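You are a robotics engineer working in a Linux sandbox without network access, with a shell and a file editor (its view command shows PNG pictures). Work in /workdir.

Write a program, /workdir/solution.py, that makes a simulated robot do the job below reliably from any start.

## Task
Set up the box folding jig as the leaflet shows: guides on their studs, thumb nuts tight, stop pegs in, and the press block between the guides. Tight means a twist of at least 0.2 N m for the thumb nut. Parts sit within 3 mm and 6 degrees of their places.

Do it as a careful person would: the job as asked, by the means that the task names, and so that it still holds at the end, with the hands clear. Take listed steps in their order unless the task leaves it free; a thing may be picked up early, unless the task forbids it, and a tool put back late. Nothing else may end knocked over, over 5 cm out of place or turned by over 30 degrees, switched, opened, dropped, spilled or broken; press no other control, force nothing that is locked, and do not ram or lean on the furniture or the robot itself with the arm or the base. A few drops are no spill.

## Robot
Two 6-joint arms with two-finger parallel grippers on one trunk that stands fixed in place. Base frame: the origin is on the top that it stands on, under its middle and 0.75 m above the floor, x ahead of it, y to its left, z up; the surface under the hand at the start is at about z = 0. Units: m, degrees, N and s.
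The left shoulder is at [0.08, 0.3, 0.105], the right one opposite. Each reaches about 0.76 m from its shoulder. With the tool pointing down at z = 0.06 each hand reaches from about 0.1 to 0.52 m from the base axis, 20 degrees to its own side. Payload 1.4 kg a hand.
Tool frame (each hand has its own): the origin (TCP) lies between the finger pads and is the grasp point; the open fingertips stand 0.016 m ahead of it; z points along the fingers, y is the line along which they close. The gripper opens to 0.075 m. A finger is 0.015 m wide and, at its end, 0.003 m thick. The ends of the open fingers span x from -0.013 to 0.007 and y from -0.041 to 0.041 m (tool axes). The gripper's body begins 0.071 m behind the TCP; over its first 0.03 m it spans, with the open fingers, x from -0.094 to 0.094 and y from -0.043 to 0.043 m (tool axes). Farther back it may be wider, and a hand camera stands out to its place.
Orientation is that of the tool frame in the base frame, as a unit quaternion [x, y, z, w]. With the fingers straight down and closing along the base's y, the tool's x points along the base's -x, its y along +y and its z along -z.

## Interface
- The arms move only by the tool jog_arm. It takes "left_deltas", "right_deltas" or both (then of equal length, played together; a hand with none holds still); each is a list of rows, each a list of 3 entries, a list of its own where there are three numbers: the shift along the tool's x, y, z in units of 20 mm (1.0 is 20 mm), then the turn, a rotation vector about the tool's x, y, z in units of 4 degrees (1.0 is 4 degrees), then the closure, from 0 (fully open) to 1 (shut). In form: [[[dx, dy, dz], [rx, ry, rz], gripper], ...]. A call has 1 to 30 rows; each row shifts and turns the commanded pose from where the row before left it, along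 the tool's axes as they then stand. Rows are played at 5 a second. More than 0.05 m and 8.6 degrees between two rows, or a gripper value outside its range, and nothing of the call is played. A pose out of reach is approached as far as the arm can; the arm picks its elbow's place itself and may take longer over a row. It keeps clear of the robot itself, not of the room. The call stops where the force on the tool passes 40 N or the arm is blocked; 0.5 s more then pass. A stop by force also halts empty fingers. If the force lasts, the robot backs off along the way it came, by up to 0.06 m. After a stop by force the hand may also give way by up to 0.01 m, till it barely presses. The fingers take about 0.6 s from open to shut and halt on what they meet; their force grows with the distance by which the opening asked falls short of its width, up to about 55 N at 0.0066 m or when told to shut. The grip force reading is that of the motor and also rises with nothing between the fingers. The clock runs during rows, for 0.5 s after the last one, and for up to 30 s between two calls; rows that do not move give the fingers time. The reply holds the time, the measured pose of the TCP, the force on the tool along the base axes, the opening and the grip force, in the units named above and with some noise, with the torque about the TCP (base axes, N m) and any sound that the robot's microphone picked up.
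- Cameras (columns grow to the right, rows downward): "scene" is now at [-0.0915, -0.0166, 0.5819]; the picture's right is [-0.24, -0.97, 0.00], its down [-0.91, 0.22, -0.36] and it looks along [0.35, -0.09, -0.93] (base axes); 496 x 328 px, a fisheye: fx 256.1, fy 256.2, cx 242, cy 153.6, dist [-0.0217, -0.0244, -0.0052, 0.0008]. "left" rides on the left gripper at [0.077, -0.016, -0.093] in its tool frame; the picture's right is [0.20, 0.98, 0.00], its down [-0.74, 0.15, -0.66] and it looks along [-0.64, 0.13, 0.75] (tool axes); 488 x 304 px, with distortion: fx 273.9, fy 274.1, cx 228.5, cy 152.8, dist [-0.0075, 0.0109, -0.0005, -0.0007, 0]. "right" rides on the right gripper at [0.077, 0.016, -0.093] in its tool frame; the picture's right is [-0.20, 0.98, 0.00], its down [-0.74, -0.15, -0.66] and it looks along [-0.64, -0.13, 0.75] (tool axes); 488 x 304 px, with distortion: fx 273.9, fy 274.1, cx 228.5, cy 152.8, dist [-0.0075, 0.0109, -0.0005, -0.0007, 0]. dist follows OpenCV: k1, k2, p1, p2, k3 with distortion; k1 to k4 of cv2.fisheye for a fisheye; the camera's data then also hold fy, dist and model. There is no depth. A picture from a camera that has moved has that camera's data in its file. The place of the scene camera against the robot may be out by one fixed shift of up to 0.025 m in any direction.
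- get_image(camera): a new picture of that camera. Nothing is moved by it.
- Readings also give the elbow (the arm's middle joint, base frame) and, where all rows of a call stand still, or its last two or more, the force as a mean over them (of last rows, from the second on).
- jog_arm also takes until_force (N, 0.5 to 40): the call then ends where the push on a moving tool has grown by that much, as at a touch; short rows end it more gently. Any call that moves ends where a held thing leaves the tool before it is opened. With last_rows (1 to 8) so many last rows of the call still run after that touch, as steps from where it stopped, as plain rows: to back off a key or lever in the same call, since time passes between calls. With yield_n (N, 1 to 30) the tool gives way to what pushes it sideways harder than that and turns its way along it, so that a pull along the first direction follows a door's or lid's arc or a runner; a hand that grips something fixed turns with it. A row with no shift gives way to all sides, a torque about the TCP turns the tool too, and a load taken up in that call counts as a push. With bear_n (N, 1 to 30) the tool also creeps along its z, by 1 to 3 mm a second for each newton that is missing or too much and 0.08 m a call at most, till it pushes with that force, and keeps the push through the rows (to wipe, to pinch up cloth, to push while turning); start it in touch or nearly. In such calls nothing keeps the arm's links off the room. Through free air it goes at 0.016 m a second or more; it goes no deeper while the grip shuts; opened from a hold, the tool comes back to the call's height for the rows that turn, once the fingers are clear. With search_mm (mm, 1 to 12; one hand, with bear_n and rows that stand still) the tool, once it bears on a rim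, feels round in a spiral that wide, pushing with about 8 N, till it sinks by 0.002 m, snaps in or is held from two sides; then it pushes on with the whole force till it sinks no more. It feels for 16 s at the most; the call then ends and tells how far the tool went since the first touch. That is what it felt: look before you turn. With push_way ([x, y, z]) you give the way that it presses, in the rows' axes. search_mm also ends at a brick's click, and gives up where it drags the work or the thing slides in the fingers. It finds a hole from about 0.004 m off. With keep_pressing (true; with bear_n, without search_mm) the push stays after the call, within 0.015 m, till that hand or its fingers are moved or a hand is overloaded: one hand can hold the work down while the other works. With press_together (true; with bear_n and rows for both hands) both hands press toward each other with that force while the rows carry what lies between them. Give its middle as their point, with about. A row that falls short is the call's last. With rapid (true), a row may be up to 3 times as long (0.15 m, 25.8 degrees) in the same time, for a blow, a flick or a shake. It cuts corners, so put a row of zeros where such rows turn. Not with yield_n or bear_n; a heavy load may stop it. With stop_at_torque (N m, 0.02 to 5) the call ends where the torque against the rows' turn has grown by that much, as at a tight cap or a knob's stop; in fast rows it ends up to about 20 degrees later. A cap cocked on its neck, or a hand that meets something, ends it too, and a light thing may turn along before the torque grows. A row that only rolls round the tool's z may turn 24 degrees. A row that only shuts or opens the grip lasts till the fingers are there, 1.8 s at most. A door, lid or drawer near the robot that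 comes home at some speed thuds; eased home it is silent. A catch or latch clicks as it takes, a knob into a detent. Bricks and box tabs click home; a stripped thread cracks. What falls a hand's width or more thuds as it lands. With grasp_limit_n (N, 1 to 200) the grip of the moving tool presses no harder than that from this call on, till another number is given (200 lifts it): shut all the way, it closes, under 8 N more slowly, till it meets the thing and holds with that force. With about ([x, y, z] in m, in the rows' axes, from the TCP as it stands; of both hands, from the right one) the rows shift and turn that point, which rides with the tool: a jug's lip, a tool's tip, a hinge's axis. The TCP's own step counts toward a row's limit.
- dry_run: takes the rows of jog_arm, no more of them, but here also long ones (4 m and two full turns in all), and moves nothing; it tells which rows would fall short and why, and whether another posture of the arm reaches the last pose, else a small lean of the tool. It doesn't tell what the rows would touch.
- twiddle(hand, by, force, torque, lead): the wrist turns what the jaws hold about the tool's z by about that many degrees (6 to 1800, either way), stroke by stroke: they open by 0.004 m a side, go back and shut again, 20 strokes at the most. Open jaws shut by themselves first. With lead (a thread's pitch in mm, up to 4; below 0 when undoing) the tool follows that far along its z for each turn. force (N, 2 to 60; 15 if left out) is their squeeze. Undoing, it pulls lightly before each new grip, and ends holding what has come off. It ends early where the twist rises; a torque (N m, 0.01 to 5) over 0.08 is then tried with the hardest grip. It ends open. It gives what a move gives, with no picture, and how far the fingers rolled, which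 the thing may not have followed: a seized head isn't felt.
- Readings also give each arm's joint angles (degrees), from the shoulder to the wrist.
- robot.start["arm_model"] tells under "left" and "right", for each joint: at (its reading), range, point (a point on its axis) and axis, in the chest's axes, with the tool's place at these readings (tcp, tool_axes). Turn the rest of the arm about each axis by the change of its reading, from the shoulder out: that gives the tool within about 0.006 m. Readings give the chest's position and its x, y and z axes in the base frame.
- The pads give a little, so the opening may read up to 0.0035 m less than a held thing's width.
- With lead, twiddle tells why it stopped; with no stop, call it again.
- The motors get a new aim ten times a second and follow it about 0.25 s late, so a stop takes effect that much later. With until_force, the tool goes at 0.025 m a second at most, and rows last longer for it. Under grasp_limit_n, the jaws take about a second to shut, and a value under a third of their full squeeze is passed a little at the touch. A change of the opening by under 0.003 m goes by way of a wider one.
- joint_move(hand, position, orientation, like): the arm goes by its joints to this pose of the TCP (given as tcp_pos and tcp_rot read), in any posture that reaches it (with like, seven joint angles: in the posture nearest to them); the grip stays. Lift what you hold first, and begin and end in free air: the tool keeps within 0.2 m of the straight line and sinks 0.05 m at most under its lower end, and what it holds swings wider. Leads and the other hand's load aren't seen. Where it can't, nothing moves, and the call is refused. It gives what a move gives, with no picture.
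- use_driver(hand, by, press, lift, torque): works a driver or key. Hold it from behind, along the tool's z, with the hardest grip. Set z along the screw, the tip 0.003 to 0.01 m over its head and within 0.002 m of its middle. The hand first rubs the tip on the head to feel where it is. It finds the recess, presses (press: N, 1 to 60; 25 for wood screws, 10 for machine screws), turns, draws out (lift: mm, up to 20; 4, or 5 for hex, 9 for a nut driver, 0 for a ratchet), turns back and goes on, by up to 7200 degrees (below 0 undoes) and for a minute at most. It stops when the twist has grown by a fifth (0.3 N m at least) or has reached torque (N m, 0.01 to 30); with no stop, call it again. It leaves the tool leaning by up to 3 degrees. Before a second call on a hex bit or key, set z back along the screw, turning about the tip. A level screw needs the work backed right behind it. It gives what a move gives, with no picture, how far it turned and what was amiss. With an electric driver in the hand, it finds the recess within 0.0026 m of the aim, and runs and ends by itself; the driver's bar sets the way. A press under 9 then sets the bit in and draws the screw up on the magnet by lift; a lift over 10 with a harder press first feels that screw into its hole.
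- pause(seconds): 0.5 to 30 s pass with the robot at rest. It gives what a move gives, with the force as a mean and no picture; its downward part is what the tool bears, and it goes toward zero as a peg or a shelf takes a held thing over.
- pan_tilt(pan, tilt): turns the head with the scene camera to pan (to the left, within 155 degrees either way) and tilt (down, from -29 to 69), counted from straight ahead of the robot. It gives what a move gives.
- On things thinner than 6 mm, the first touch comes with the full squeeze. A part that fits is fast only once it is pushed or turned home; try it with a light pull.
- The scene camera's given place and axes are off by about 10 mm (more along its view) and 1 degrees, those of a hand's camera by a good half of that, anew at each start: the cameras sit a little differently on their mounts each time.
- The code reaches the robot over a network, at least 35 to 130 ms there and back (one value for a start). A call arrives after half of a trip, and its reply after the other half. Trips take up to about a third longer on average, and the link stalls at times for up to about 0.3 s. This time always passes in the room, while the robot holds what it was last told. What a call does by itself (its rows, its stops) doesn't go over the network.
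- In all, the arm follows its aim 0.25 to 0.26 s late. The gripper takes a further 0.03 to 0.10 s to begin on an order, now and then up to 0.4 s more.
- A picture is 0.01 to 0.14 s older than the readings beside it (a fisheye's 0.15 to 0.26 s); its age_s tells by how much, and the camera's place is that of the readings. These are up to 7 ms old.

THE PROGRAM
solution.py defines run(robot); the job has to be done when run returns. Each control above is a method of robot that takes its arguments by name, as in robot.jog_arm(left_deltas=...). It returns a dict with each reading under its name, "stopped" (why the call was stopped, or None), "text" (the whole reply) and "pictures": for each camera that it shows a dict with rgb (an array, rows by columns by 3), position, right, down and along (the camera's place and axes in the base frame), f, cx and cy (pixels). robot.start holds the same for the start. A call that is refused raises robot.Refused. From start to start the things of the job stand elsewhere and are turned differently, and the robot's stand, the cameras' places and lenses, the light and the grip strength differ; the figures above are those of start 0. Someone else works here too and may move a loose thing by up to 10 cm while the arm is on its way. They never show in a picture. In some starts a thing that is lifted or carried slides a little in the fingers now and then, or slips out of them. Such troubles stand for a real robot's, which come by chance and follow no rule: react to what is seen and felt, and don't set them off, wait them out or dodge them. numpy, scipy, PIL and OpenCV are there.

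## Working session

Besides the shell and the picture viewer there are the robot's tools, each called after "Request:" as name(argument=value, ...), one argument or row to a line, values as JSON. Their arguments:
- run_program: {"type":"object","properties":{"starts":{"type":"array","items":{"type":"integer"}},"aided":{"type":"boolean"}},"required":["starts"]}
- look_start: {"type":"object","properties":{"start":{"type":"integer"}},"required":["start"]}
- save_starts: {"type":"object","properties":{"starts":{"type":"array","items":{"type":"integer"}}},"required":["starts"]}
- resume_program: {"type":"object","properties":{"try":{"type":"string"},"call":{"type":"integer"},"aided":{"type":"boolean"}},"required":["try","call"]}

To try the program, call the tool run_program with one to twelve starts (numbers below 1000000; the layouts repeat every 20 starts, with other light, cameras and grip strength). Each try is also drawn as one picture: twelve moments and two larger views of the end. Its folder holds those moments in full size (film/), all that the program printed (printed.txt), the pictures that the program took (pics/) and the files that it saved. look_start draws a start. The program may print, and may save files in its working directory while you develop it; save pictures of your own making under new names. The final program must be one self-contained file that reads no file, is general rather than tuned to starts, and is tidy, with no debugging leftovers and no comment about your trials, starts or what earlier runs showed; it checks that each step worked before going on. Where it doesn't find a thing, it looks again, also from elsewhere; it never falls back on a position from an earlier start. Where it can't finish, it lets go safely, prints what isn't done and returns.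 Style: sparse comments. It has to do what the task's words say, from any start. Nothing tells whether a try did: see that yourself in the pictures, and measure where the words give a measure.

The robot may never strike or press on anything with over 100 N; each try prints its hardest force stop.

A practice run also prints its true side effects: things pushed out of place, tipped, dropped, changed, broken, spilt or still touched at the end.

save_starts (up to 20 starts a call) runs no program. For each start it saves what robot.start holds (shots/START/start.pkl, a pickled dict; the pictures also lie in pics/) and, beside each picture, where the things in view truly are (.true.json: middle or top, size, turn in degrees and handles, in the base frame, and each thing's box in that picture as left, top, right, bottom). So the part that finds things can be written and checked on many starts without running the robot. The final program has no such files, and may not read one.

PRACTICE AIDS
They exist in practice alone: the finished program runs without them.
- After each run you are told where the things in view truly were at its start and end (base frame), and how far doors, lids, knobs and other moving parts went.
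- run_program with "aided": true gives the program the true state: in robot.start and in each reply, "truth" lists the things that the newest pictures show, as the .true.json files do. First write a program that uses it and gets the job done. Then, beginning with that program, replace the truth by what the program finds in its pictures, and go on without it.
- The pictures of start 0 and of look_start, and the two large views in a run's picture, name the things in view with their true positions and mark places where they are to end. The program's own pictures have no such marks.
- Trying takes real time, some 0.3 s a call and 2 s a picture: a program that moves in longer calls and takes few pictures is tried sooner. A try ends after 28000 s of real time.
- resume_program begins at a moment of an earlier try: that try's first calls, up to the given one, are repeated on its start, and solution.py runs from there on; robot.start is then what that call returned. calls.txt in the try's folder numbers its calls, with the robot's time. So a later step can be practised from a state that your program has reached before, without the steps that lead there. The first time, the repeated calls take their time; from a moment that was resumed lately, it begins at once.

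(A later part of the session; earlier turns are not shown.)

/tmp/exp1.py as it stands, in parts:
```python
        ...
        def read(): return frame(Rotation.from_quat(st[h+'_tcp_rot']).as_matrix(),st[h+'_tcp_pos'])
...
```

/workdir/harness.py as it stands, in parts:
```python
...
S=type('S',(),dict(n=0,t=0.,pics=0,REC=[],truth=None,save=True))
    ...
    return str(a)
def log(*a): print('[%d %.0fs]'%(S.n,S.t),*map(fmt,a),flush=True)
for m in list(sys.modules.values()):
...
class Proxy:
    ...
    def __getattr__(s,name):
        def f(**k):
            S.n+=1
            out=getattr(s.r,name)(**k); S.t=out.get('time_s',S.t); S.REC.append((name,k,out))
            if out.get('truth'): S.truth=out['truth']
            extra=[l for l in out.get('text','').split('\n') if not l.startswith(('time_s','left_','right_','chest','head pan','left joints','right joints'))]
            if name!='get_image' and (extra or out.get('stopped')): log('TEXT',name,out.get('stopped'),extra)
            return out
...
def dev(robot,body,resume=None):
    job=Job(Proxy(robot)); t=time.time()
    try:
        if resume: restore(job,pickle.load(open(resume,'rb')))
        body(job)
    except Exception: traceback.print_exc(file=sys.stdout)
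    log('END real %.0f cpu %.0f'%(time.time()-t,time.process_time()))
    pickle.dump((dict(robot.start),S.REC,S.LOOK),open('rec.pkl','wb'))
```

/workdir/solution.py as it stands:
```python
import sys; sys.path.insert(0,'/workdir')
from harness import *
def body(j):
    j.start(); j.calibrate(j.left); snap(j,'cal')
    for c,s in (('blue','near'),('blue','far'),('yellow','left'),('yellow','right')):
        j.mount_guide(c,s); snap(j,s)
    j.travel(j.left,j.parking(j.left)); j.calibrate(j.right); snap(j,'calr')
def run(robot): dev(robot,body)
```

```bash
cd /workdir && cat src/f_eyes.py src/g_job.py
```

```text
from e_plan import *  # build: drop


# ---------------------------------------------------------------- knowing where things are

class Trouble(Exception):
    """A step did not work."""


RESTING = spread(10, 10, 0.5, 0.4, 0.4, 10)
ROUGH = spread(10, 10, 2, 1, 1, 10)
SEATED = spread(0.4, 0.4, 0.3, 0.3, 0.3, 0.7)
UNSURE = spread(3, 3, 4, 4, 4, 5)


class Bench:
    """The robot's picture of the table: the parts, the arms and the means to update them."""

    def __init__(self, robot):
        self.robot, self.arms = robot, []
        self.parts = ([Body(GUIDES[colour], name=colour + " guide") for colour in GUIDES for _ in range(2)]
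                      + [Body(BLOCK, name="press block")] + [Body(NUT, name="thumb nut") for _ in range(4)]
                      + [Body(PEG, name="stop peg") for _ in range(2)])

    def call(self, control, **arguments):
        reply = getattr(self.robot, control)(**arguments)
        if control != "get_image":
            for arm in self.arms:
                arm.note(reply)
                if arm.held:
                    arm.held.T = arm.pose() @ arm.grip
        return reply

    def picture(self, camera):
        return View(self.call("get_image", camera=camera)["pictures"][camera])

    def known(self):
        return FIXED + [part for part in self.parts if part.found]

    def obstacles(self, *besides):
        return [body for body in self.known() + [TABLE, LEAFLET] if body not in besides and body is not MAT]

    def evidence(self, view, shape, others):
        """Above 0 where the picture has the shape's colour, 0 where something else may be in the way."""
        evidence = 2 * cv2.dilate(np.minimum(2 * view.maps[shape.colour], 1), np.ones((3, 3))) - 1
        corners = np.array([(x, y, 0) for x in np.linspace(-1, 1, 15) for y in np.linspace(-1, 1, 15)])
        area = corners * ((0.158, 0.368, 0) if shape is BLOCK else (0.2, 0.47, 0))
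        area[:, 0] = np.minimum(area[:, 0], 0.16)
        area = np.vstack([area + Z * BOARD_TOP] + [area + Z * 0.03] * (shape is not BLOCK))
        seen = apply(inv(view.T), area)
        mask = np.zeros(evidence.shape, np.uint8)
        if (seen[:, 2] > 0.01).sum() > 2:
            outline = cv2.convexHull(np.clip(view.lens(seen[seen[:, 2] > 0.01]), -3000, 3000).astype(np.int32))
            cv2.fillConvexPoly(mask, outline, 1)
        others = [body for body in others if body not in FIXED]
        return evidence * mask * (1 - paint(view, others, 2))

    def relocate(self, view, part, hands):
        """Looks all over a picture for a part."""
        others = [body for body in self.known() if body is not part] + hands
        evidence = self.evidence(view, part.shape, others)
        tried, best, camera, slack = [], 0.0, view.T, 0.5 * view.fisheye
        for score, area, T in search(view, part.shape, evidence, tumbled=part.shape is PEG or not view.fisheye):
            probe = Body(part.shape, T)
            fresh = all(norm(offset(T, other) * np.repeat([30, 2], 3)) > 0.8 for other in tried)
            if len(tried) < 6 and fresh and score > (0.4 - slack) * area and self.alone(view, probe, evidence):
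                tried.append(T)
                _, tally = fit(view, spread(*[0.01] * 6), [probe], others + [probe], {probe: ROUGH},
                               reaches=(4, 3, 3) if view.fisheye else (12, 7, 4, 3))
                view.T = camera
                samples, fitting = tally.get(probe, (0, 0))
                score = slide(view, probe, evidence, 1)[0] + slack * area
                merit = score * fitting / (samples + 1) * (1 if T[2, 2] > 0.9 else 0.9)
                if merit > best and fitting > (0.4 if view.fisheye else 0.6) * samples:
                    best, part.T = merit, probe.T
        part.found, part.rough = best > 0, view.fisheye
        return part.found

    @staticmethod
    def alone(view, probe, evidence):
        """Whether the colour ends at the outline, as it would not on a bigger thing."""
        near, far = (2, 4) if view.fisheye else (5, 9)
        around = paint(view, [probe], far) > paint(view, [probe], near)
        return (evidence[around] > 0).mean() < 0.3

    def find_plate(self):
        """Sets the world frame by the green mat, as the scene camera sees it."""
        for pan, tilt in ((3, 50), (20, 50), (-15, 55)):
            self.call("pan_tilt", pan=pan, tilt=tilt)
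            self.call("pause", seconds=0.5)
            view = self.picture("scene")
            _, labels, stats, _ = cv2.connectedComponentsWithStats((view.maps["green"] > 0.5).astype(np.uint8))
            for k in 1 + np.argsort(-stats[1:, 4])[:3]:
                points = view.on_plane(np.argwhere(labels == k)[:, ::-1].astype(float), PLATE_TOP)
                (x, y), sides, turn = cv2.minAreaRect(points[:, :2].astype(np.float32))
                if 0.1 < min(sides) and max(sides) < 0.17:
                    self.scene_base = inv(flat(x, y, 0, wrap(turn * DEG, np.pi / 2)))
                    return view
        raise Trouble("the jig plate was not found")

    def survey(self, view=None):
        """Finds the loose parts in a picture of the scene camera."""
        view = view or self.picture("scene")
        given = view.T
        view.T = self.scene_base @ given
        hands = [body for arm in self.arms for body in arm.hand()]
        fit(view, spread(12, 12, 12, 1.5, 1.5, 2), [MAT, BOARD], FIXED + hands, reaches=(8, 6, 4, 3, 3))
        self.scene_base = view.T @ inv(given)
        loose = [part for part in self.parts if not part.placed and all(arm.held is not part for arm in self.arms)]
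        for part in loose:
            if part.found:
                count, share = colour_share(view, part, self.known() + hands)
                part.found = count < 10 or share > 0.6
        for part in loose:
            if not part.found:
                self.relocate(view, part, hands)
        return view

    def look(self, arm, unsure=None, reaches=(16, 9, 5, 3, 3)):
        """Fits the arm's pose, what it holds and the parts in sight to a picture of its camera.

        Gives for each part in sight how many samples of its outline should be seen and how many are.
        """
        view = self.picture(arm.side)
        prior, J = arm.camera()
        if arm.mount_cov[0, 0] > (0.25 * MM) ** 2 and not arm.held and arm.width > 0.01:
            self.fit_mount(arm, view)
            prior, J = arm.camera()
        before = {part: part.T for part in self.parts}
        for again in (True, False):
            view.T = prior
            hand = arm.hand()[:2]
            parts = [part for part in self.parts if part.found and sees(view, part)
                     and norm(part.centre - prior[:3, 3]) < 0.22 + part.shape.radius]
            loose = {part: UNSURE if part is unsure else SEATED if part.placed else RESTING for part in parts}
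            if arm.held:
                axes = np.kron(np.eye(2), arm.pose()[:3, :3])
                loose[arm.held] = axes @ spread(2, 0.7, 2, 1.5, 4, 1.5) @ axes.T
            covs, tally = fit(view, J @ arm.cov @ J.T, [MAT, BOARD, PLATE] + parts, self.known() + hand, loose,
                              hand + [arm.held] * bool(arm.held), reaches)
            strays = []
            for part in parts:
                count, share = colour_share(view, part, self.known() + hand)
                samples, fitting = tally.get(part, (0, 0))
                if part is not arm.held and not part.placed and (samples < 25 or fitting < 0.5 * samples or share < 0.7):
                    part.T = before[part]
                    if count > 0.5 * np.pi * (0.6 * part.shape.radius * view.f[0] / norm(part.centre - prior[:3, 3])) ** 2:
                        strays.append(part)
            strays += [part for part in self.parts if not part.found]
            if not again or not strays:
                break
            for part in strays:
                part.found = False
            for part in sorted(strays, key=self.parts.index):
                if self.relocate(view, part, hand):
                    before[part] = part.T
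            for part in parts:
                part.T = before[part]
        arm.learn(view.T, covs[view])
        if arm.held:
            arm.grip = inv(arm.pose()) @ arm.held.T
        self.view, self.tally = view, tally
        return tally

    def fit_mount(self, arm, view):
        """Finds from the fingers' outlines how the camera sits on the hand."""
        view.T = arm.mount
        fingers = arm.hand(np.eye(4))[:2]
        coarse = (40, 30, 20, 12) if arm.mount_cov[0, 0] > (3 * MM) ** 2 else ()
        covs, tally = fit(view, arm.mount_cov, fingers, fingers, reaches=coarse + (8, 5, 3, 3))
        if all(fitting > 0.4 * samples for samples, fitting in tally.values()):
            arm.mount, arm.mount_cov = view.T, covs[view]
from f_eyes import *  # build: drop


# ---------------------------------------------------------------- the job

def log(*a):  # build: drop
    pass  # build: drop


class Job(Bench):
    def start(self):
        view = self.find_plate()
        self.arms = [Arm(self.call, side, self.robot.start, self.scene_base) for side in ("left", "right")]
        self.left, self.right = self.arms
        for arm in self.arms:
            arm.anchor()
            arm.follow([arm.q - 3 * DEG * np.eye(6)[1], self.parking(arm)])
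        self.survey()

    @staticmethod
    def parking(arm):
        side = 1 if arm.side == "left" else -1
        return arm.chain.inverse(frame(rot(Z * side * 0.5) @ DOWN, (0.28, side * 0.43, 0.135)))[0]

    def travel(self, arm, q, width=None, **options):
        """Goes to joint angles over whatever is in the way."""
        span = arm.width if width is None else max(arm.width, width)
        stopped = arm.follow(route(arm, q, span, self.obstacles(arm.held)), width=width, **options)
        if stopped:
            raise Trouble(stopped)

    def viewpoint(self, arm, point, distance=0.095, roll=None):
        """Joint angles from which the hand's camera sees a point well."""
        choices = [(yaw, tilt) for yaw in np.arange(-180, 180, 15) for tilt in (0, 10, -10, 20, 30)]
        poses = np.array([frame(rot(Z * yaw * DEG) @ rot(-Y * tilt * DEG) @ DOWN, point) @ flat(0.012, 0, -distance)
                          for yaw, tilt in choices])
        q, room = arm.solve(poses)
        roll = arm.q[5] if roll is None else roll
        costs = (np.array(choices)[:, 1] / 15) ** 2 + (q[:, 5] - roll) ** 2 * 3
        for k in np.argsort(costs):
            if room[k] > 2 * DEG and clearance(arm.hand(poses[k], SPAN), self.obstacles(arm.held)) > 12 * MM:
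                return q[k]
        raise Trouble("no view of a place")

    def calibrate(self, arm):
        """Learns the arm's errors from a few views of the mat."""
        for n, (roll, width) in enumerate(((-1.2, SPAN), (0.0, 0.03), (1.2, 0.055))):
            roll *= 1 if arm is self.left else -1
            q = self.viewpoint(arm, MAT.centre, 0.11 - 0.01 * n, roll)
            arm.follow([q], width=width)
            self.look(arm, reaches=(60, 45, 30, 20, 12, 8, 5, 3, 3) if n < 2 else (30, 20, 12, 8, 5, 3, 3))

    def choose(self, arm, part, target):
        """The best grip for taking a part and setting it at a target: cost, grip, turn at the part, goal."""
        obstacles, turns, best = self.obstacles(part), spins(part.shape), None
        for grip in sorted(grips(part.shape), key=lambda grip: grip.cost):
            if best and grip.cost >= best[0]:
                break
            take = stance(arm, part.T @ turns @ grip.T, grip.opening, 20 * MM, obstacles, part)
            give = take and stance(arm, target @ turns @ grip.T, grip.width + 8 * MM, 26 * MM, obstacles,
                                   Body(part.shape, target))
            if give and (not best or grip.cost + take[0] + give[0] < best[0]):
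                best = grip.cost + take[0] + give[0], grip, turns[take[1]], target @ turns[give[1]]
        return best

    def above(self, arm, T, rise):
        """Joint angles that put the tool about rise over a pose."""
        path = arm.line(shifted(T, Z * rise), arm.solve(T)[0])
        short = T[2, 3] + rise - arm.pose(path[-1])[2, 3]
        return path[-1] - np.eye(6)[1] * short / norm((inv(arm.base) @ T)[:2, 3] - arm.chain.points[0, :2])

    def reach(self, arm, goal, tolerance=1.2 * MM, tries=3, speed=0.08):
        """Goes straight to a tool pose and corrects what the friction leaves."""
        for _ in range(tries):
            if arm.follow(arm.line(goal), speed):
                raise Trouble("the arm was stopped")
            miss = offset(goal, arm.pose())
            if norm(miss[:3] * (1, 1, 0.7)) < tolerance:
                break

    def pick(self, arm, part, target):
        for _ in range(4):
            plan = self.choose(arm, part, target)
            if not plan:
                raise Trouble("no grip")
            _, grip, turn, goal = plan
            top = apply(part.T, part.shape.points)[:, 2].max()
            T = part.T @ turn @ grip.T
            q = self.above(arm, T, top + 24 * MM - T[2, 3])
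            log("plan", part.name, plan[0], np.degrees(q))  # build: drop
            self.travel(arm, q, grip.opening)
            before = part.T
            self.look(arm)
            if part.found and norm(offset(part.T, before) * np.repeat([1 / 0.012, 1 / 0.2], 3)) < 1:
                break
        self.reach(arm, part.T @ turn @ grip.T)
        self.look(arm)
        miss = offset(part.T @ turn @ grip.T, arm.pose())
        log("at part", miss)  # build: drop
        if norm(miss[:3]) > 2 * MM:
            self.reach(arm, part.T @ turn @ grip.T)
        arm.jaws(0.0)
        log("width", arm.width)  # build: drop
        part.T = part.T @ turn
        arm.held, arm.grip = part, inv(arm.pose()) @ part.T
        arm.follow(arm.line(shifted(arm.pose(), Z * 15 * MM)), 0.08)
        return grip, goal

    def trim(self, arm, point, aim, tolerance=0.3 * MM):
        """Brings a point of the held part over an aim by the wrist's joints alone."""
        for _ in range(4):
            here = apply(arm.held.T, point)
            miss = (aim - here)[:2]
            log("trim", miss * 1000)  # build: drop
            if norm(miss) < tolerance:
                break
            step = np.r_[0, 0, 0, np.linalg.solve(arm.jacobian(here)[:2, 3:5], miss), 0]
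            arm.follow([arm.q + step])

    def sink(self, arm, depth):
        """Lowers the tool by the shoulder alone."""
        rate = arm.jacobian(arm.pose()[:3, 3])[2, 1]
        return arm.follow([arm.q - np.eye(6)[1] * depth / rate], 0.03, free=False)

    def insert(self, arm, goal, entry, point=np.zeros(3)):
        """Puts the held part into a fit that begins at the height entry over the goal."""
        part = arm.held
        self.travel(arm, self.above(arm, goal @ inv(arm.grip), entry + 12 * MM))
        self.look(arm)
        for attempt in range(5):
            self.reach(arm, shifted(goal, Z * (entry + 3.5 * MM)) @ inv(arm.grip), 2 * MM)
            for _ in range(3):
                self.look(arm)
                here = apply(part.T, point)
                drift = arm.jacobian(here)[:3, 1]
                aim = apply(goal, point) + Z * entry
                aim = aim + drift / drift[2] * (here[2] - aim[2])
                log("hover", offset(part.T, goal), "grip", arm.grip[:3, 3] * 1000)  # build: drop
                if norm((aim - here)[:2]) < 0.5 * MM:
                    break
                self.trim(arm, point, aim)
            self.sink(arm, part.T[2, 3] - goal[2, 3] - entry + 8 * MM)
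            log("sunk", offset(part.T, goal), arm.force)  # build: drop
            if part.T[2, 3] - goal[2, 3] < entry - 2.5 * MM:
                return True
        return False

    def seat(self, arm, goal):
        for _ in range(2):
            arm.follow(arm.line(shifted(goal, -Z * 4 * MM) @ inv(arm.grip)), 0.03, free=False)
            log("seat", offset(arm.held.T, goal), arm.force)  # build: drop
            if arm.held.T[2, 3] - goal[2, 3] < 1.5 * MM:
                break

    def release(self, arm, grip, rise):
        arm.play([arm.q + arm.lead.mean(0)], [arm.closure])
        part, arm.held = arm.held, None
        arm.jaws(grip.width + 9 * MM)
        arm.follow(arm.line(shifted(arm.pose(), Z * rise)), 0.08)

    def mount_guide(self, colour, stud):
        arm = self.left
        x, y, yaw = STUDS[stud]
        target = flat(x * MM, y * MM, PLATE_TOP, yaw)
        parts = [part for part in self.parts if part.shape is GUIDES[colour] and part.found and not part.placed]
        part = min(parts, key=lambda part: (self.choose(arm, part, target) or [99])[0])
        grip, goal = self.pick(arm, part, target)
        self.insert(arm, goal, STUD_TOP - PLATE_TOP)
        self.seat(arm, goal)
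        self.release(arm, grip, 40 * MM)
        self.look(arm, unsure=part)
        log("placed", offset(part.T, goal))  # build: drop
        part.T, part.placed = goal, True
```

```bash
cd /workdir && cat fake.py mont.py plot.py off.py; ls runs; ls runs/* | head -50
```

```text
"""A crude offline stand-in for the robot, to catch logic errors."""
import sys,pickle,json,os
sys.path.insert(0,'/workdir/src')
from d_arm import *
COL=dict(grey=(200,198,195),steel=(135,135,140),green=(35,85,60),blue=(35,75,150),yellow=(200,150,30),red=(180,40,40),wood=(190,140,85),dark=(50,48,48),white=(215,213,210),table=(170,120,70),paper=(200,200,190))
class Fake:
    class Refused(Exception): pass
    def __init__(s,k,seed=0,events=None):
        s.rng=r=np.random.default_rng(seed+k); d=s.d=pickle.load(open(f'/workdir/shots/{k}/start.pkl','rb')); s.t=0.; s.n=0; s.events=events
        tr=json.load(open(f'/workdir/shots/{k}/pics/000_scene.true.json'))['things']+json.load(open(f'/workdir/shots/{k}/pics/000_left.true.json'))['things']
        P=np.array([x for x in tr if x['name']=='jig plate'][0]['centre']); s.base=flat(-P[0],-P[1],0); s.parts=[]
        for x in {tuple(x['centre']):x for x in tr}.values():
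            n=x['name']; sh=GUIDES[n.split()[0]] if 'guide' in n else NUT if 'nut' in n else PEG if 'peg' in n else BLOCK if 'block' in n else None
            if sh: s.parts.append(Body(sh,resting(sh,rot(Z*(x['yaw']-90)*DEG)@rot(Y*x['tilt']*DEG),*(x['centre']-P)[:2]),n))
        if sum(p.shape is GUIDES['yellow'] for p in s.parts)<2: s.parts.append(Body(GUIDES['yellow'],resting(GUIDES['yellow'],rot(Z*-173*DEG),-0.057,0.312),'yellow guide'))
        s.A={}
        for h in ('left','right'):
            a=s.A[h]=type('A',(),{})(); a.c=Chain(d['arm_model'][h],np.array([0,0,0.105])); a.off=r.normal(0,1,6)*np.radians([1,1,1,3,2,2]); a.base=moved(s.base,r.normal(0,1,6)*[.01,.01,.003,.003,.003,.01])
            a.cmd=frame(Rotation.from_quat(d[h+'_tcp_rot']).as_matrix(),d[h+'_tcp_pos']); a.q=a.c.inverse(a.cmd)[0]; a.w=0.075; a.held=None; a.M0=inv(a.cmd)@View(d['pictures'][h]).T
            a.M=moved(a.M0,r.normal(0,1,6)*[.005,.003,.005,.004,.004,.004]); a.hi=np.radians([.45,1.45,1,1.45,1.2,.85])*r.uniform(.8,1.1,6); a.lo=-a.hi*[1,1.4,1,1,1,1]; a.tz=0
        s.scene=pickle.load(open('/workdir/shots/7/start.pkl','rb'))['pictures']['scene']
        s.start={**d,**s.reply()}
    def tool(s,a): return a.base@a.c.forward(a.q+a.off)[0]
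    def reply(s,stopped=None,text=''):
        s.n+=1; s.t+=0.6; o=dict(stopped=stopped,text=text,time_s=s.t)
        for h,a in s.A.items():
            T=a.c.forward(a.q)[0]; o.update({h+'_tcp_pos':np.round(T[:3,3],4),h+'_tcp_rot':np.round(Rotation.from_matrix(T[:3,:3]).as_quat(),3),h+'_joint angles':np.insert(np.degrees(a.q),2,0),h+'_width':a.w,h+'_wrist_force':[0,0,0],h+'_torque':[0,0,a.tz],h+'_grip_force':0})
        if s.events: s.events(s)
        return o
    def floor(s,b):
        x,y=b.T[:2,3]; low=apply(b.T,b.shape.points)[:,2].min(); g=ground(*b.centre[:2])
        stud=min(np.hypot(x-a*MM,y-c*MM) for a,c,_ in STUDS.values()); hole=min(np.hypot(x-a*MM,y-c*MM) for a,c in list(PEG_HOLES.values())+[(-115,-227),(-115,-293)])
        if b.shape is NUT and stud<0.012: return max(0.028,0.0395-getattr(b,'run',0)) if stud<0.0015 or getattr(b,'run',0)>0 else 0.041
        if b.shape is PEG and hole<(0.0015 if b.T[2,3]>0.027 else 0.006) and b.T[2,2]>0.9: return 0.02
        if b.shape in GUIDES.values() and 0.0015<stud<0.012 and b.T[2,3]>0.037: return 0.041
        return g+b.T[2,3]-low
    def drop(s,a):
        b,a.held=a.held,None; R=min([rot(np.cross(b.T[:3,:3]@r[2],Z)) for r in b.shape.rests],key=lambda R:norm(rotvec(R))) if b.shape is not PEG or b.T[2,2]>0.9 else rot(np.cross(b.T[:3,2],unit(b.T[:3,2]*[1,1,0])))
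        b.T=frame(R@b.T[:3,:3],b.T[:3,3]); b.T[2,3]=s.floor(b)
    def step(s,a,g):
        qc,ok=a.c.inverse(a.cmd,a.q); bad=not ok or np.any(qc<a.c.limits[:,0]) or np.any(qc>a.c.limits[:,1])
        q=np.clip(a.q,qc-a.hi,qc-a.lo); a.q=q+(q!=a.q)*s.rng.normal(0,1,6)*np.radians([.06,.15,.15,.15,.08,.1]); s.t+=0.2; w=0.075*(1-g)
        if a.held:
            b=a.held; y0=heading(b.T)
            for _ in range(200):
                b.T=s.tool(a)@a.grip
                if b.shape is NUT and abs(b.T[2,3]-s.floor(b))<0.002 and 0.027<b.T[2,3]<0.0405 and _==0: b.run=getattr(b,'run',0)-wrap(heading(b.T)-y0)/(2*np.pi)*0.006
                if b.T[2,3]>=s.floor(b)-1e-4: break
                a.q[1]-=0.03*DEG
            if w>a.w+0.003: s.drop(a)
            else: return bad
        T=s.tool(a)
        for b in s.parts:
            p=apply(inv(T)@b.T,np.vstack([b.shape.skin,(b.shape.skin+np.roll(b.shape.skin,40,0))/2])) if b.shape not in GUIDES.values() else apply(inv(T)@b.T,np.mgrid[-52:-38:2.7,-20:20:2,9:24:2].reshape(3,-1).T*MM)
            p=p[(np.abs(p[:,0])<0.007)&(p[:,2]<0.0127)&(p[:,2]>-0.015)&(np.abs(p[:,1])<a.w/2+0.002)]
            if len(p) and w<np.ptp(p[:,1]):
                a.held=b; a.grip=flat(0,-(p[:,1].max()+p[:,1].min())/2,0)@inv(T)@b.T; w=np.ptp(p[:,1])-0.002
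        a.w=w
        return bad
    def jog_arm(s,left_deltas=None,right_deltas=None,rapid=False,**k):
        for h,rows in (('left',left_deltas),('right',right_deltas)):
            a=s.A[h]; assert len(rows or [])<=30
            for d,r,g in rows or []:
                assert norm(d)*0.02<=0.05*(1+2*rapid) and norm(r)*4<=8.6*(1+2*rapid) and 0<=g<=1,(d,r,g)
                a.cmd=a.cmd@frame(rot(np.array(r)*4*DEG),np.array(d)*0.02)
                if s.step(a,g): return s.reply(None,'out of reach')
        return s.reply()
    def joint_move(s,hand,position,orientation):
        a=s.A[hand]; a.cmd=frame(Rotation.from_quat(orientation).as_matrix(),position); s.step(a,1-a.w/0.075); return s.reply()
    def pause(s,seconds): return s.reply()
    def pan_tilt(s,pan,tilt): return s.reply()
    def get_image(s,camera):
        pic=dict(s.scene if camera=='scene' else s.d['pictures'][camera]); v=View(pic); s.n+=1
        if camera=='scene': v.T=moved(s.base@v.T,np.array([.008,-.01,.005,.01,-.01,.01]))
        else:
            a=s.A[camera]; T=a.c.forward(a.q)[0]@a.M0; pic.update(position=T[:3,3],right=T[:3,0],down=T[:3,1],along=T[:3,2]); v.T=s.tool(a)@a.M
        B=FIXED+[TABLE,LEAFLET]+s.parts+[Body(FINGERS[k],s.tool(a)@flat(0,k*a.w/2,0)) for a in s.A.values() for k in (1,-1)]
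        px=np.mgrid[:v.size[1],:v.size[0]][::-1].reshape(2,-1).T.astype(float); B=[b for b in B if sees(v,b)]
        i,dep=cast(v,B,px); im=np.array([COL[b.shape.colour] for b in B]+[(150,150,150)],float)[i]
        W=v.T[:3,3]+v.rays(px)*np.minimum(dep,9)[:,None]
        for k,b in enumerate(B):
            for ring,_ in b.shape.rims:
                j=np.flatnonzero(i==k); im[j[norm(apply(inv(b.T),W[j])-ring.mean(0))<norm(ring[0]-ring.mean(0))]]*=0.4
        im=cv2.GaussianBlur((im.reshape(*v.size[::-1],3)/255)**2.2,(0,0),0.7)**(1/2.2)*255
        pic['rgb']=np.clip(im+s.rng.normal(0,2,im.shape),0,255).astype(np.uint8)
        return dict(pictures={camera:pic})
if __name__=='__main__':
    import importlib.util
    sp=importlib.util.spec_from_file_location('sol',sys.argv[2] if len(sys.argv)>2 else '/workdir/solution.py'); m=importlib.util.module_from_spec(sp); sp.loader.exec_module(m)
    os.makedirs('/tmp/fk'+sys.argv[1],exist_ok=True); os.chdir('/tmp/fk'+sys.argv[1]); os.system('rm -f *')
    f=Fake(int(sys.argv[1])); m.run(f)
    for p in f.parts: print(p.name,np.round(p.T[:3,3]*1000,1),round(np.degrees(heading(p.T))),round(p.T[2,2],3))
import sys,cv2,numpy as np
def mont(files,out,cols=3,scale=1.0,rot=False):
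    ims=[]
    for f in files:
        im=cv2.imread(f) if isinstance(f,str) else f
        if rot: im=im[::-1,::-1]
        im=cv2.resize(im,None,fx=scale,fy=scale,interpolation=cv2.INTER_CUBIC)
        if isinstance(f,str): cv2.putText(im,f.split('/')[-1][:-4],(3,14),0,0.5,(255,0,255),1)
        ims.append(im)
    H=max(i.shape[0] for i in ims);W=max(i.shape[1] for i in ims)
    ims=[np.pad(i,((0,H-i.shape[0]),(0,W-i.shape[1]),(0,0))) for i in ims]
    while len(ims)%cols: ims.append(ims[0]*0)
    cv2.imwrite(out,np.vstack([np.hstack(ims[i:i+cols]) for i in range(0,len(ims),cols)]))
if __name__=='__main__':
    mont(sys.argv[5:],sys.argv[1],int(sys.argv[2]),float(sys.argv[3]),int(sys.argv[4]))
import cv2,numpy as np
COL=[(255,0,0),(0,0,255),(0,150,0),(200,0,200),(0,160,200),(90,90,90)]
def panel(series,title='',W=700,H=200,x=None):
    im=np.full((H,W,3),255,np.uint8)
    a=np.concatenate([np.asarray(s,float) for s in series]); lo,hi=np.nanmin(a),np.nanmax(a); hi=max(hi,lo+1e-9)
    f=lambda v:(H-10-(v-lo)/(hi-lo)*(H-25))
    st=10**np.floor(np.log10((hi-lo)/1.5)); st=st*(2 if (hi-lo)/st>9 else 1)
    for g in np.arange(np.ceil(lo/st),np.floor(hi/st)+1)*st:
        cv2.line(im,(35,int(f(g))),(W,int(f(g))),(220,220,220)); cv2.putText(im,'%g'%round(g,6),(0,int(f(g))+4),0,0.35,(0,0,0))
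    for k,s in enumerate(series):
        xs=np.arange(len(s)) if x is None else np.asarray(x,float); xs=40+(xs-xs.min())/max(1e-9,np.ptp(xs))*(W-50)
        P=np.c_[xs,f(np.asarray(s,float))].astype(np.int32); cv2.polylines(im,[P],False,COL[k%6],1,cv2.LINE_AA)
        if len(s)<150:
            for p in P: cv2.circle(im,tuple(map(int,p)),2,COL[k%6],-1)
    cv2.putText(im,title,(45,12),0,0.45,(0,0,0)); return im
import sys; sys.path.insert(0,'/workdir/src')
from c_vision import *
import pickle
from mont import mont
from types import SimpleNamespace as NS
np.set_printoptions(suppress=True,linewidth=200,precision=2)
class Bd:
    def __init__(s,shape,T): s.shape=shape; s.T=T
def shape(colour,pieces,rims=()): return NS(colour=colour,pieces=pieces,rims=list(rims))
def load(run):
    m,L=pickle.load(open(f'/workdir/runs/{run}/log.pkl','rb'))
    return m,[e for e in L if 'pic' in e]
def draw(pic,view,bodies,which=None,scale=1,edges=False):
    im=cv2.resize(np.ascontiguousarray(pic['rgb'][:,:,::-1]),None,fx=scale,fy=scale,interpolation=cv2.INTER_CUBIC)
    for b in which or bodies:
        _,px,n,rim=visible_outline(view,b,bodies,2.0)
        for p in px: cv2.circle(im,tuple(np.round(((p+0.5)*scale-0.5)*16).astype(int)),8,(255,0,255),-1,cv2.LINE_AA,4)
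    return im
002_start1
003_start15
004_start7
005_start7
006_start13
006_start7
007_start13
007_start7
008_start1
008_start12
008_start3
008_start7
runs/002_start1:
pics

runs/003_start15:
calls.txt
film
film.png
log.pkl
pics
printed.txt
solution.py

runs/004_start7:
calls.txt
film
film.png
log.pkl
pics
printed.txt
solution.py

runs/005_start7:
calls.txt
film
film.png
log.pkl
pics
printed.txt
solution.py

runs/006_start13:
calls.txt
film
film.png
log.pkl
pics
printed.txt
solution.py

runs/006_start7:
calls.txt
film
film.png
log.pkl
pics
printed.txt
solution.py

runs/007_start13:
calls.txt
```

View /workdir/start0/pics/000_scene.png

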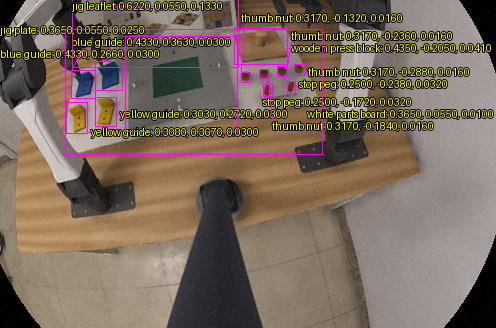

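```bash
cd /workdir && python - <<'E'
s=open('harness.py').read()
s=s.replace("def log(*a): print('[%d %.0fs]'%(S.n,S.t),*map(fmt,a),flush=True)","def log(*a):\n    with open('log.txt','a') as f: print('[%d %.0fs]'%(S.n,S.t),*map(fmt,a),file=f)")
s=s.replace("if not l.startswith(('time_s'","if l.strip() and not l.startswith(('time_s'")
s=s.replace("except Exception: traceback.print_exc(file=sys.stdout)","except Exception: log(traceback.format_exc()); print(traceback.format_exc()[-300:])")
open('harness.py','w').write(s)
E
time python fake.py 7 && tail -30 /tmp/fk7/log.txt
```

```text
blue guide [-113.5   -1.9   20. ] 180 1.0
blue guide [115.5  -1.   20. ] 0 1.0
yellow guide [   0.3 -124.7   20. ] -90 1.0
yellow guide [  0.3 123.4  20. ] 90 1.0
stop peg [-115. -227.   20.] 0 1.0
stop peg [-115. -293.   20.] 0 1.0
wooden press block [  70. -260.    8.] -180 1.0
thumb nut [ -48. -187.    8.] 0 1.0
thumb nut [ -48. -239.    8.] 0 1.0
thumb nut [ -48. -291.    8.] 0 1.0
thumb nut [ -48. -343.    8.] 0 1.0
[65 101s]   look left [-0.02 -0.01 -0.01 -0.03  0.03 -0.  ] mat 108/108 board 9/38 blue 105/107 yellow 39/40 yellow 176/177
[65 101s] hover [ 0.31 -0.05 23.53 -0.06 -0.04 -0.02] grip [-0.59 45.21 25.16]
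[66 102s] sunk [-1.59  0.8  13.35  0.71  1.58 -0.01] [0 0 0]
[67 104s] seat [ 0.34 -0.09  0.46 -0.5  -0.75 -0.02] [0 0 0]
[71 108s]   look left [ 0.01  0.    0.06 -0.01 -0.04 -0.01] mat 102/102 board 12/51 blue 96/96 yellow 54/54 yellow 139/139
[71 108s] placed [ 0.24 -0.06  0.07 -0.01  0.01 -0.08]
[71 108s] SNAP left
[71 108s] plan yellow guide 0.9136 [ 12.21   1.85 111.99  66.88  79.28 -78.81]
[73 113s]   look left [-0.16 -0.01 -0.01 -0.04 -0.01  0.02] mat 30/30 board 118/186 plate 0/8 yellow 176/176 yellow 55/55
[76 116s]   look left [-0.16  0.03  0.    0.01  0.04  0.01] mat 23/23 board 86/99 yellow 210/212 yellow 51/52
[76 116s] at part [ 0.28  0.17  1.63 -0.03 -0.31  0.04]
[77 118s] width 0.01156
[80 124s]   look left [-0.06  0.08 -0.02 -0.   -0.14  0.04] mat 103/111 board 0/38 plate 0/9 blue 20/20 blue 65/66 yellow 179/179 yellow 32/37 press block 76/76
[83 128s]   look left [-0.04  0.02  0.05 -0.06 -0.   -0.09] mat 103/108 board 0/36 plate 0/9 blue 17/22 blue 58/58 yellow 179/179 yellow 41/42 press block 73/73
[83 128s] hover [-1.08  0.01 22.32  0.18  0.24 -0.  ] grip [  3.45 -45.16  24.6 ]
[83 128s] trim [ 1.2  -0.13]
[84 129s] trim [ 0.82 -1.23]
[85 131s] trim [-0.06 -0.24]
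[86 131s]   look left [-0.06 -0.04  0.    0.01 -0.01 -0.01] mat 107/107 board 0/35 plate 0/9 blue 23/23 blue 60/61 yellow 179/179 yellow 39/39 press block 72/72
[86 131s] hover [ 0.12  0.07 22.36  0.19 -0.09 -0.  ] grip [  3.46 -45.16  24.6 ]
[87 133s] sunk [-0.93  1.07 11.96  1.1   0.85 -0.02] [0 0 0]
[88 135s] seat [ 0.08 -1.27  0.51 -0.46 -0.28 -0.06] [0 0 0]
[92 139s]   look left [-0.02  0.1  -0.23 -0.06 -0.14  0.02] mat 96/98 board 0/40 plate 0/7 blue 16/16 blue 54/54 yellow 155/155 yellow 32/34 press block 79/79
[92 139s] placed [ 0.11 -1.26  0.19 -0.16  0.04 -0.06]
[92 139s] SNAP right
[95 147s]   look right [-26.28   4.46   8.2    3.38  -2.38  -1.18] mat 143/159 board 6/47 plate 0/6 blue 49/49 yellow 99/99 yellow 77/77
[97 149s]   look right [ 1.01  0.76  1.07  0.   -0.18 -0.06] mat 92/92 board 40/53 plate 0/16 blue 67/67 yellow 78/78
[99 152s]   look right [-0.09 -0.25 -0.15  0.25 -0.2  -0.08] mat 140/140 board 83/136 blue 109/119 blue 136/137 yellow 39/39
[99 152s] SNAP calr
[99 152s] END real 19 cpu 30
real	0m19.706s
user	0m28.564s
sys	0m1.234s
```

Request:
run_program(
  starts=[7,3,12,1],
  aided=true,
)

```text
start 7: the program ran to its end; ended at 154 s after 98 calls; force stops 0; side effects: none; picture: runs/009_start7/film.png
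truly, at the start (base frame, m): blue guide middle [0.438, 0.255, 0.03], turned -87.0 degrees; blue guide middle [0.433, 0.363, 0.03], turned -96.0 degrees; yellow guide middle [0.308, 0.264, 0.03], turned -93.0 degrees; yellow guide middle [0.308, 0.367, 0.03], turned -83.0 degrees; stop peg middle [0.25, -0.172, 0.032], turned 90.0 degrees; stop peg middle [0.25, -0.238, 0.032], turned 90.0 degrees; wooden press block middle [0.435, -0.205, 0.041], turned -90.0 degrees; thumb nut middle [0.317, -0.132, 0.016], turned 90.0 degrees; thumb nut middle [0.317, -0.184, 0.016], turned 90.0 degrees; thumb nut middle [0.317, -0.236, 0.016], turned 90.0 degrees; thumb nut middle [0.317, -0.288, 0.016], turned 90.0 degrees; jig plate middle [0.365, 0.055, 0.025], turned -90.0 degrees; white parts board middle [0.365, 0.055, 0.01], turned -90.0 degrees; jig leaflet middle [0.622, 0.055, 0.133], turned -90.0 degrees
truly, at the end (base frame, m): blue guide middle [0.268, 0.055, 0.042], turned -89.0 degrees; blue guide middle [0.461, 0.055, 0.042], turned 90.0 degrees; yellow guide middle [0.308, 0.264, 0.03], turned -93.0 degrees; yellow guide middle [0.365, 0.161, 0.042], turned 180.0 degrees; stop peg middle [0.25, -0.172, 0.032], turned 90.0 degrees; stop peg middle [0.25, -0.238, 0.032], turned 90.0 degrees; wooden press block middle [0.435, -0.205, 0.041], turned -90.0 degrees; thumb nut middle [0.317, -0.132, 0.016], turned 90.0 degrees; thumb nut middle [0.317, -0.184, 0.016], turned 90.0 degrees; thumb nut middle [0.317, -0.236, 0.016], turned 90.0 degrees; thumb nut middle [0.317, -0.288, 0.016], turned 90.0 degrees; jig plate middle [0.365, 0.055, 0.025], turned -90.0 degrees; white parts board middle [0.365, 0.055, 0.01], turned -90.0 degrees; jig leaflet middle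 [0.622, 0.055, 0.133], turned -90.0 degrees
unt_guide(c,s); snap(j,s)
    ~~~~~~~~~~~~~^^^^^
  File "/workdir/src/g_job.py", line 167, in mount_guide
    grip, goal = self.pick(arm, part, target)
                 ~~~~~~~~~^^^^^^^^^^^^^^^^^^^
  File "/workdir/src/g_job.py", line 85, in pick
    raise Trouble("no grip")
f_eyes.Trouble: no grip

start 3: the program ran to its end; ended at 110 s after 68 calls; force stops 0; side effects: none; picture: runs/009_start3/film.png
truly, at the start (base frame, m): blue guide middle [0.388, 0.314, 0.03], turned -6.0 degrees; blue guide middle [0.383, 0.413, 0.03], turned -96.0 degrees; yellow guide middle [0.258, 0.314, 0.03], turned -93.0 degrees; yellow guide middle [0.258, 0.417, 0.03], turned -83.0 degrees; stop peg middle [0.2, -0.122, 0.032], turned 90.0 degrees; stop peg middle [0.2, -0.188, 0.032], turned 90.0 degrees; wooden press block middle [0.385, -0.155, 0.041], turned -90.0 degrees; thumb nut middle [0.247, -0.069, 0.016], turned -145.0 degrees; thumb nut middle [0.267, -0.134, 0.016], turned 90.0 degrees; thumb nut middle [0.267, -0.186, 0.016], turned 90.0 degrees; thumb nut middle [0.267, -0.238, 0.016], turned 90.0 degrees; jig plate middle [0.315, 0.105, 0.025], turned -90.0 degrees; white parts board middle [0.315, 0.105, 0.01], turned -90.0 degrees; jig leaflet middle [0.572, 0.105, 0.133], turned -90.0 degrees
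truly, at the end (base frame, m): blue guide middle [0.218, 0.105, 0.042], turned -90.0 degrees; blue guide middle [0.411, 0.105, 0.042], turned 90.0 degrees; yellow guide middle [0.258, 0.314, 0.03], turned -93.0 degrees; yellow guide middle [0.271, 0.424, 0.03], turned -90.0 degrees; stop peg middle [0.2, -0.122, 0.032], turned 90.0 degrees; stop peg middle [0.2, -0.188, 0.032], turned 90.0 degrees; wooden press block middle [0.385, -0.155, 0.041], turned -90.0 degrees; thumb nut middle [0.247, -0.069, 0.016], turned -145.0 degrees; thumb nut middle [0.267, -0.134, 0.016], turned 90.0 degrees; thumb nut middle [0.267, -0.186, 0.016], turned 90.0 degrees; thumb nut middle [0.267, -0.238, 0.016], turned 90.0 degrees; jig plate middle [0.315, 0.105, 0.025], turned -90.0 degrees; white parts board middle [0.315, 0.105, 0.01], turned -90.0 degrees; jig leaflet middle [0.572, 0.105, 0.133], turned -90.0 degrees
grip), entry + 12 * MM))
    ~~~~~~~~~~~^^^^^^^^^^^^^^^^^^^^^^^^^^^^^^^^^^^^^^^^^^^^^^^^^^^^^^^^^^^^^
  File "/workdir/src/g_job.py", line 30, in travel
    raise Trouble(stopped)
f_eyes.Trouble: stopped in row 10 (left hand): the held thing left the tool; the commanded pose is now the measured one

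start 12: the program ran to its end; ended at 373 s after 243 calls; force stops 0; side effects: none; picture: runs/009_start12/film.png
truly, at the start (base frame, m): blue guide middle [0.433, 0.216, 0.03], turned -86.0 degrees; blue guide middle [0.433, 0.313, 0.03], turned -96.0 degrees; yellow guide middle [0.324, 0.23, 0.03], turned -112.0 degrees; yellow guide middle [0.308, 0.317, 0.03], turned -83.0 degrees; stop peg middle [0.25, -0.222, 0.032], turned 90.0 degrees; stop peg middle [0.25, -0.288, 0.032], turned 90.0 degrees; wooden press block middle [0.435, -0.255, 0.041], turned -90.0 degrees; thumb nut middle [0.317, -0.182, 0.016], turned 90.0 degrees; thumb nut middle [0.317, -0.234, 0.016], turned 90.0 degrees; thumb nut middle [0.317, -0.286, 0.016], turned 90.0 degrees; thumb nut middle [0.317, -0.338, 0.016], turned 90.0 degrees; jig plate middle [0.365, 0.005, 0.025], turned -90.0 degrees; white parts board middle [0.365, 0.005, 0.01], turned -90.0 degrees; jig leaflet middle [0.622, 0.005, 0.133], turned -90.0 degrees
truly, at the end (base frame, m): blue guide middle [0.268, 0.005, 0.042], turned -89.0 degrees; blue guide middle [0.461, 0.005, 0.042], turned 90.0 degrees; yellow guide middle [0.338, 0.116, 0.042], turned -172.0 degrees; yellow guide middle [0.365, -0.1, 0.042], turned -1.0 degrees; stop peg middle [0.25, -0.222, 0.032], turned 90.0 degrees; stop peg middle [0.25, -0.288, 0.032], turned 90.0 degrees; wooden press block middle [0.435, -0.255, 0.041], turned -90.0 degrees; thumb nut middle [0.317, -0.182, 0.016], turned 90.0 degrees; thumb nut middle [0.317, -0.234, 0.016], turned 90.0 degrees; thumb nut middle [0.317, -0.286, 0.016], turned 90.0 degrees; jig plate middle [0.365, 0.005, 0.025], turned -90.0 degrees; white parts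 board middle [0.365, 0.005, 0.01], turned -90.0 degrees; jig leaflet middle [0.622, 0.005, 0.133], turned -90.0 degrees

start 1: the program ran to its end; ended at 135 s after 83 calls; force stops 0; side effects: none; picture: runs/009_start1/film.png
truly, at the start (base frame, m): blue guide middle [0.444, 0.263, 0.03], turned 32.0 degrees; blue guide middle [0.433, 0.363, 0.03], turned -96.0 degrees; yellow guide middle [0.346, 0.254, 0.03], turned 144.0 degrees; yellow guide middle [0.308, 0.367, 0.03], turned -83.0 degrees; stop peg middle [0.25, -0.172, 0.032], turned 90.0 degrees; stop peg middle [0.25, -0.238, 0.032], turned 90.0 degrees; wooden press block middle [0.435, -0.205, 0.041], turned -90.0 degrees; thumb nut middle [0.329, -0.133, 0.016], turned -136.0 degrees; thumb nut middle [0.317, -0.184, 0.016], turned 90.0 degrees; thumb nut middle [0.317, -0.236, 0.016], turned 90.0 degrees; thumb nut middle [0.317, -0.288, 0.016], turned 90.0 degrees; jig plate middle [0.365, 0.055, 0.025], turned -90.0 degrees; white parts board middle [0.365, 0.055, 0.01], turned -90.0 degrees; jig leaflet middle [0.622, 0.055, 0.133], turned -90.0 degrees
truly, at the end (base frame, m): blue guide middle [0.268, 0.055, 0.042], turned -90.0 degrees; blue guide middle [0.461, 0.055, 0.042], turned 90.0 degrees; yellow guide middle [0.365, 0.16, 0.042], turned 180.0 degrees; yellow guide middle [0.308, 0.367, 0.03], turned -83.0 degrees; stop peg middle [0.25, -0.172, 0.032], turned 90.0 degrees; stop peg middle [0.25, -0.238, 0.032], turned 90.0 degrees; wooden press block middle [0.435, -0.205, 0.041], turned -90.0 degrees; thumb nut middle [0.329, -0.133, 0.016], turned -136.0 degrees; thumb nut middle [0.317, -0.184, 0.016], turned 90.0 degrees; thumb nut middle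 [0.317, -0.236, 0.016], turned 90.0 degrees; thumb nut middle [0.317, -0.288, 0.016], turned 90.0 degrees; jig plate middle [0.365, 0.055, 0.025], turned -90.0 degrees; white parts board middle [0.365, 0.055, 0.01], turned -90.0 degrees; jig leaflet middle [0.622, 0.055, 0.133], turned -90.0 degrees
job)
    ~~~~^^^^^
  File "solution.py", line 6, in body
    j.mount_guide(c,s); snap(j,s)
    ~~~~~~~~~~~~~^^^^^
  File "/workdir/src/g_job.py", line 166, in mount_guide
    part = min(parts, key=lambda part: (self.choose(arm, part, target) or [99])[0])
ValueError: min() iterable argument is empty
```

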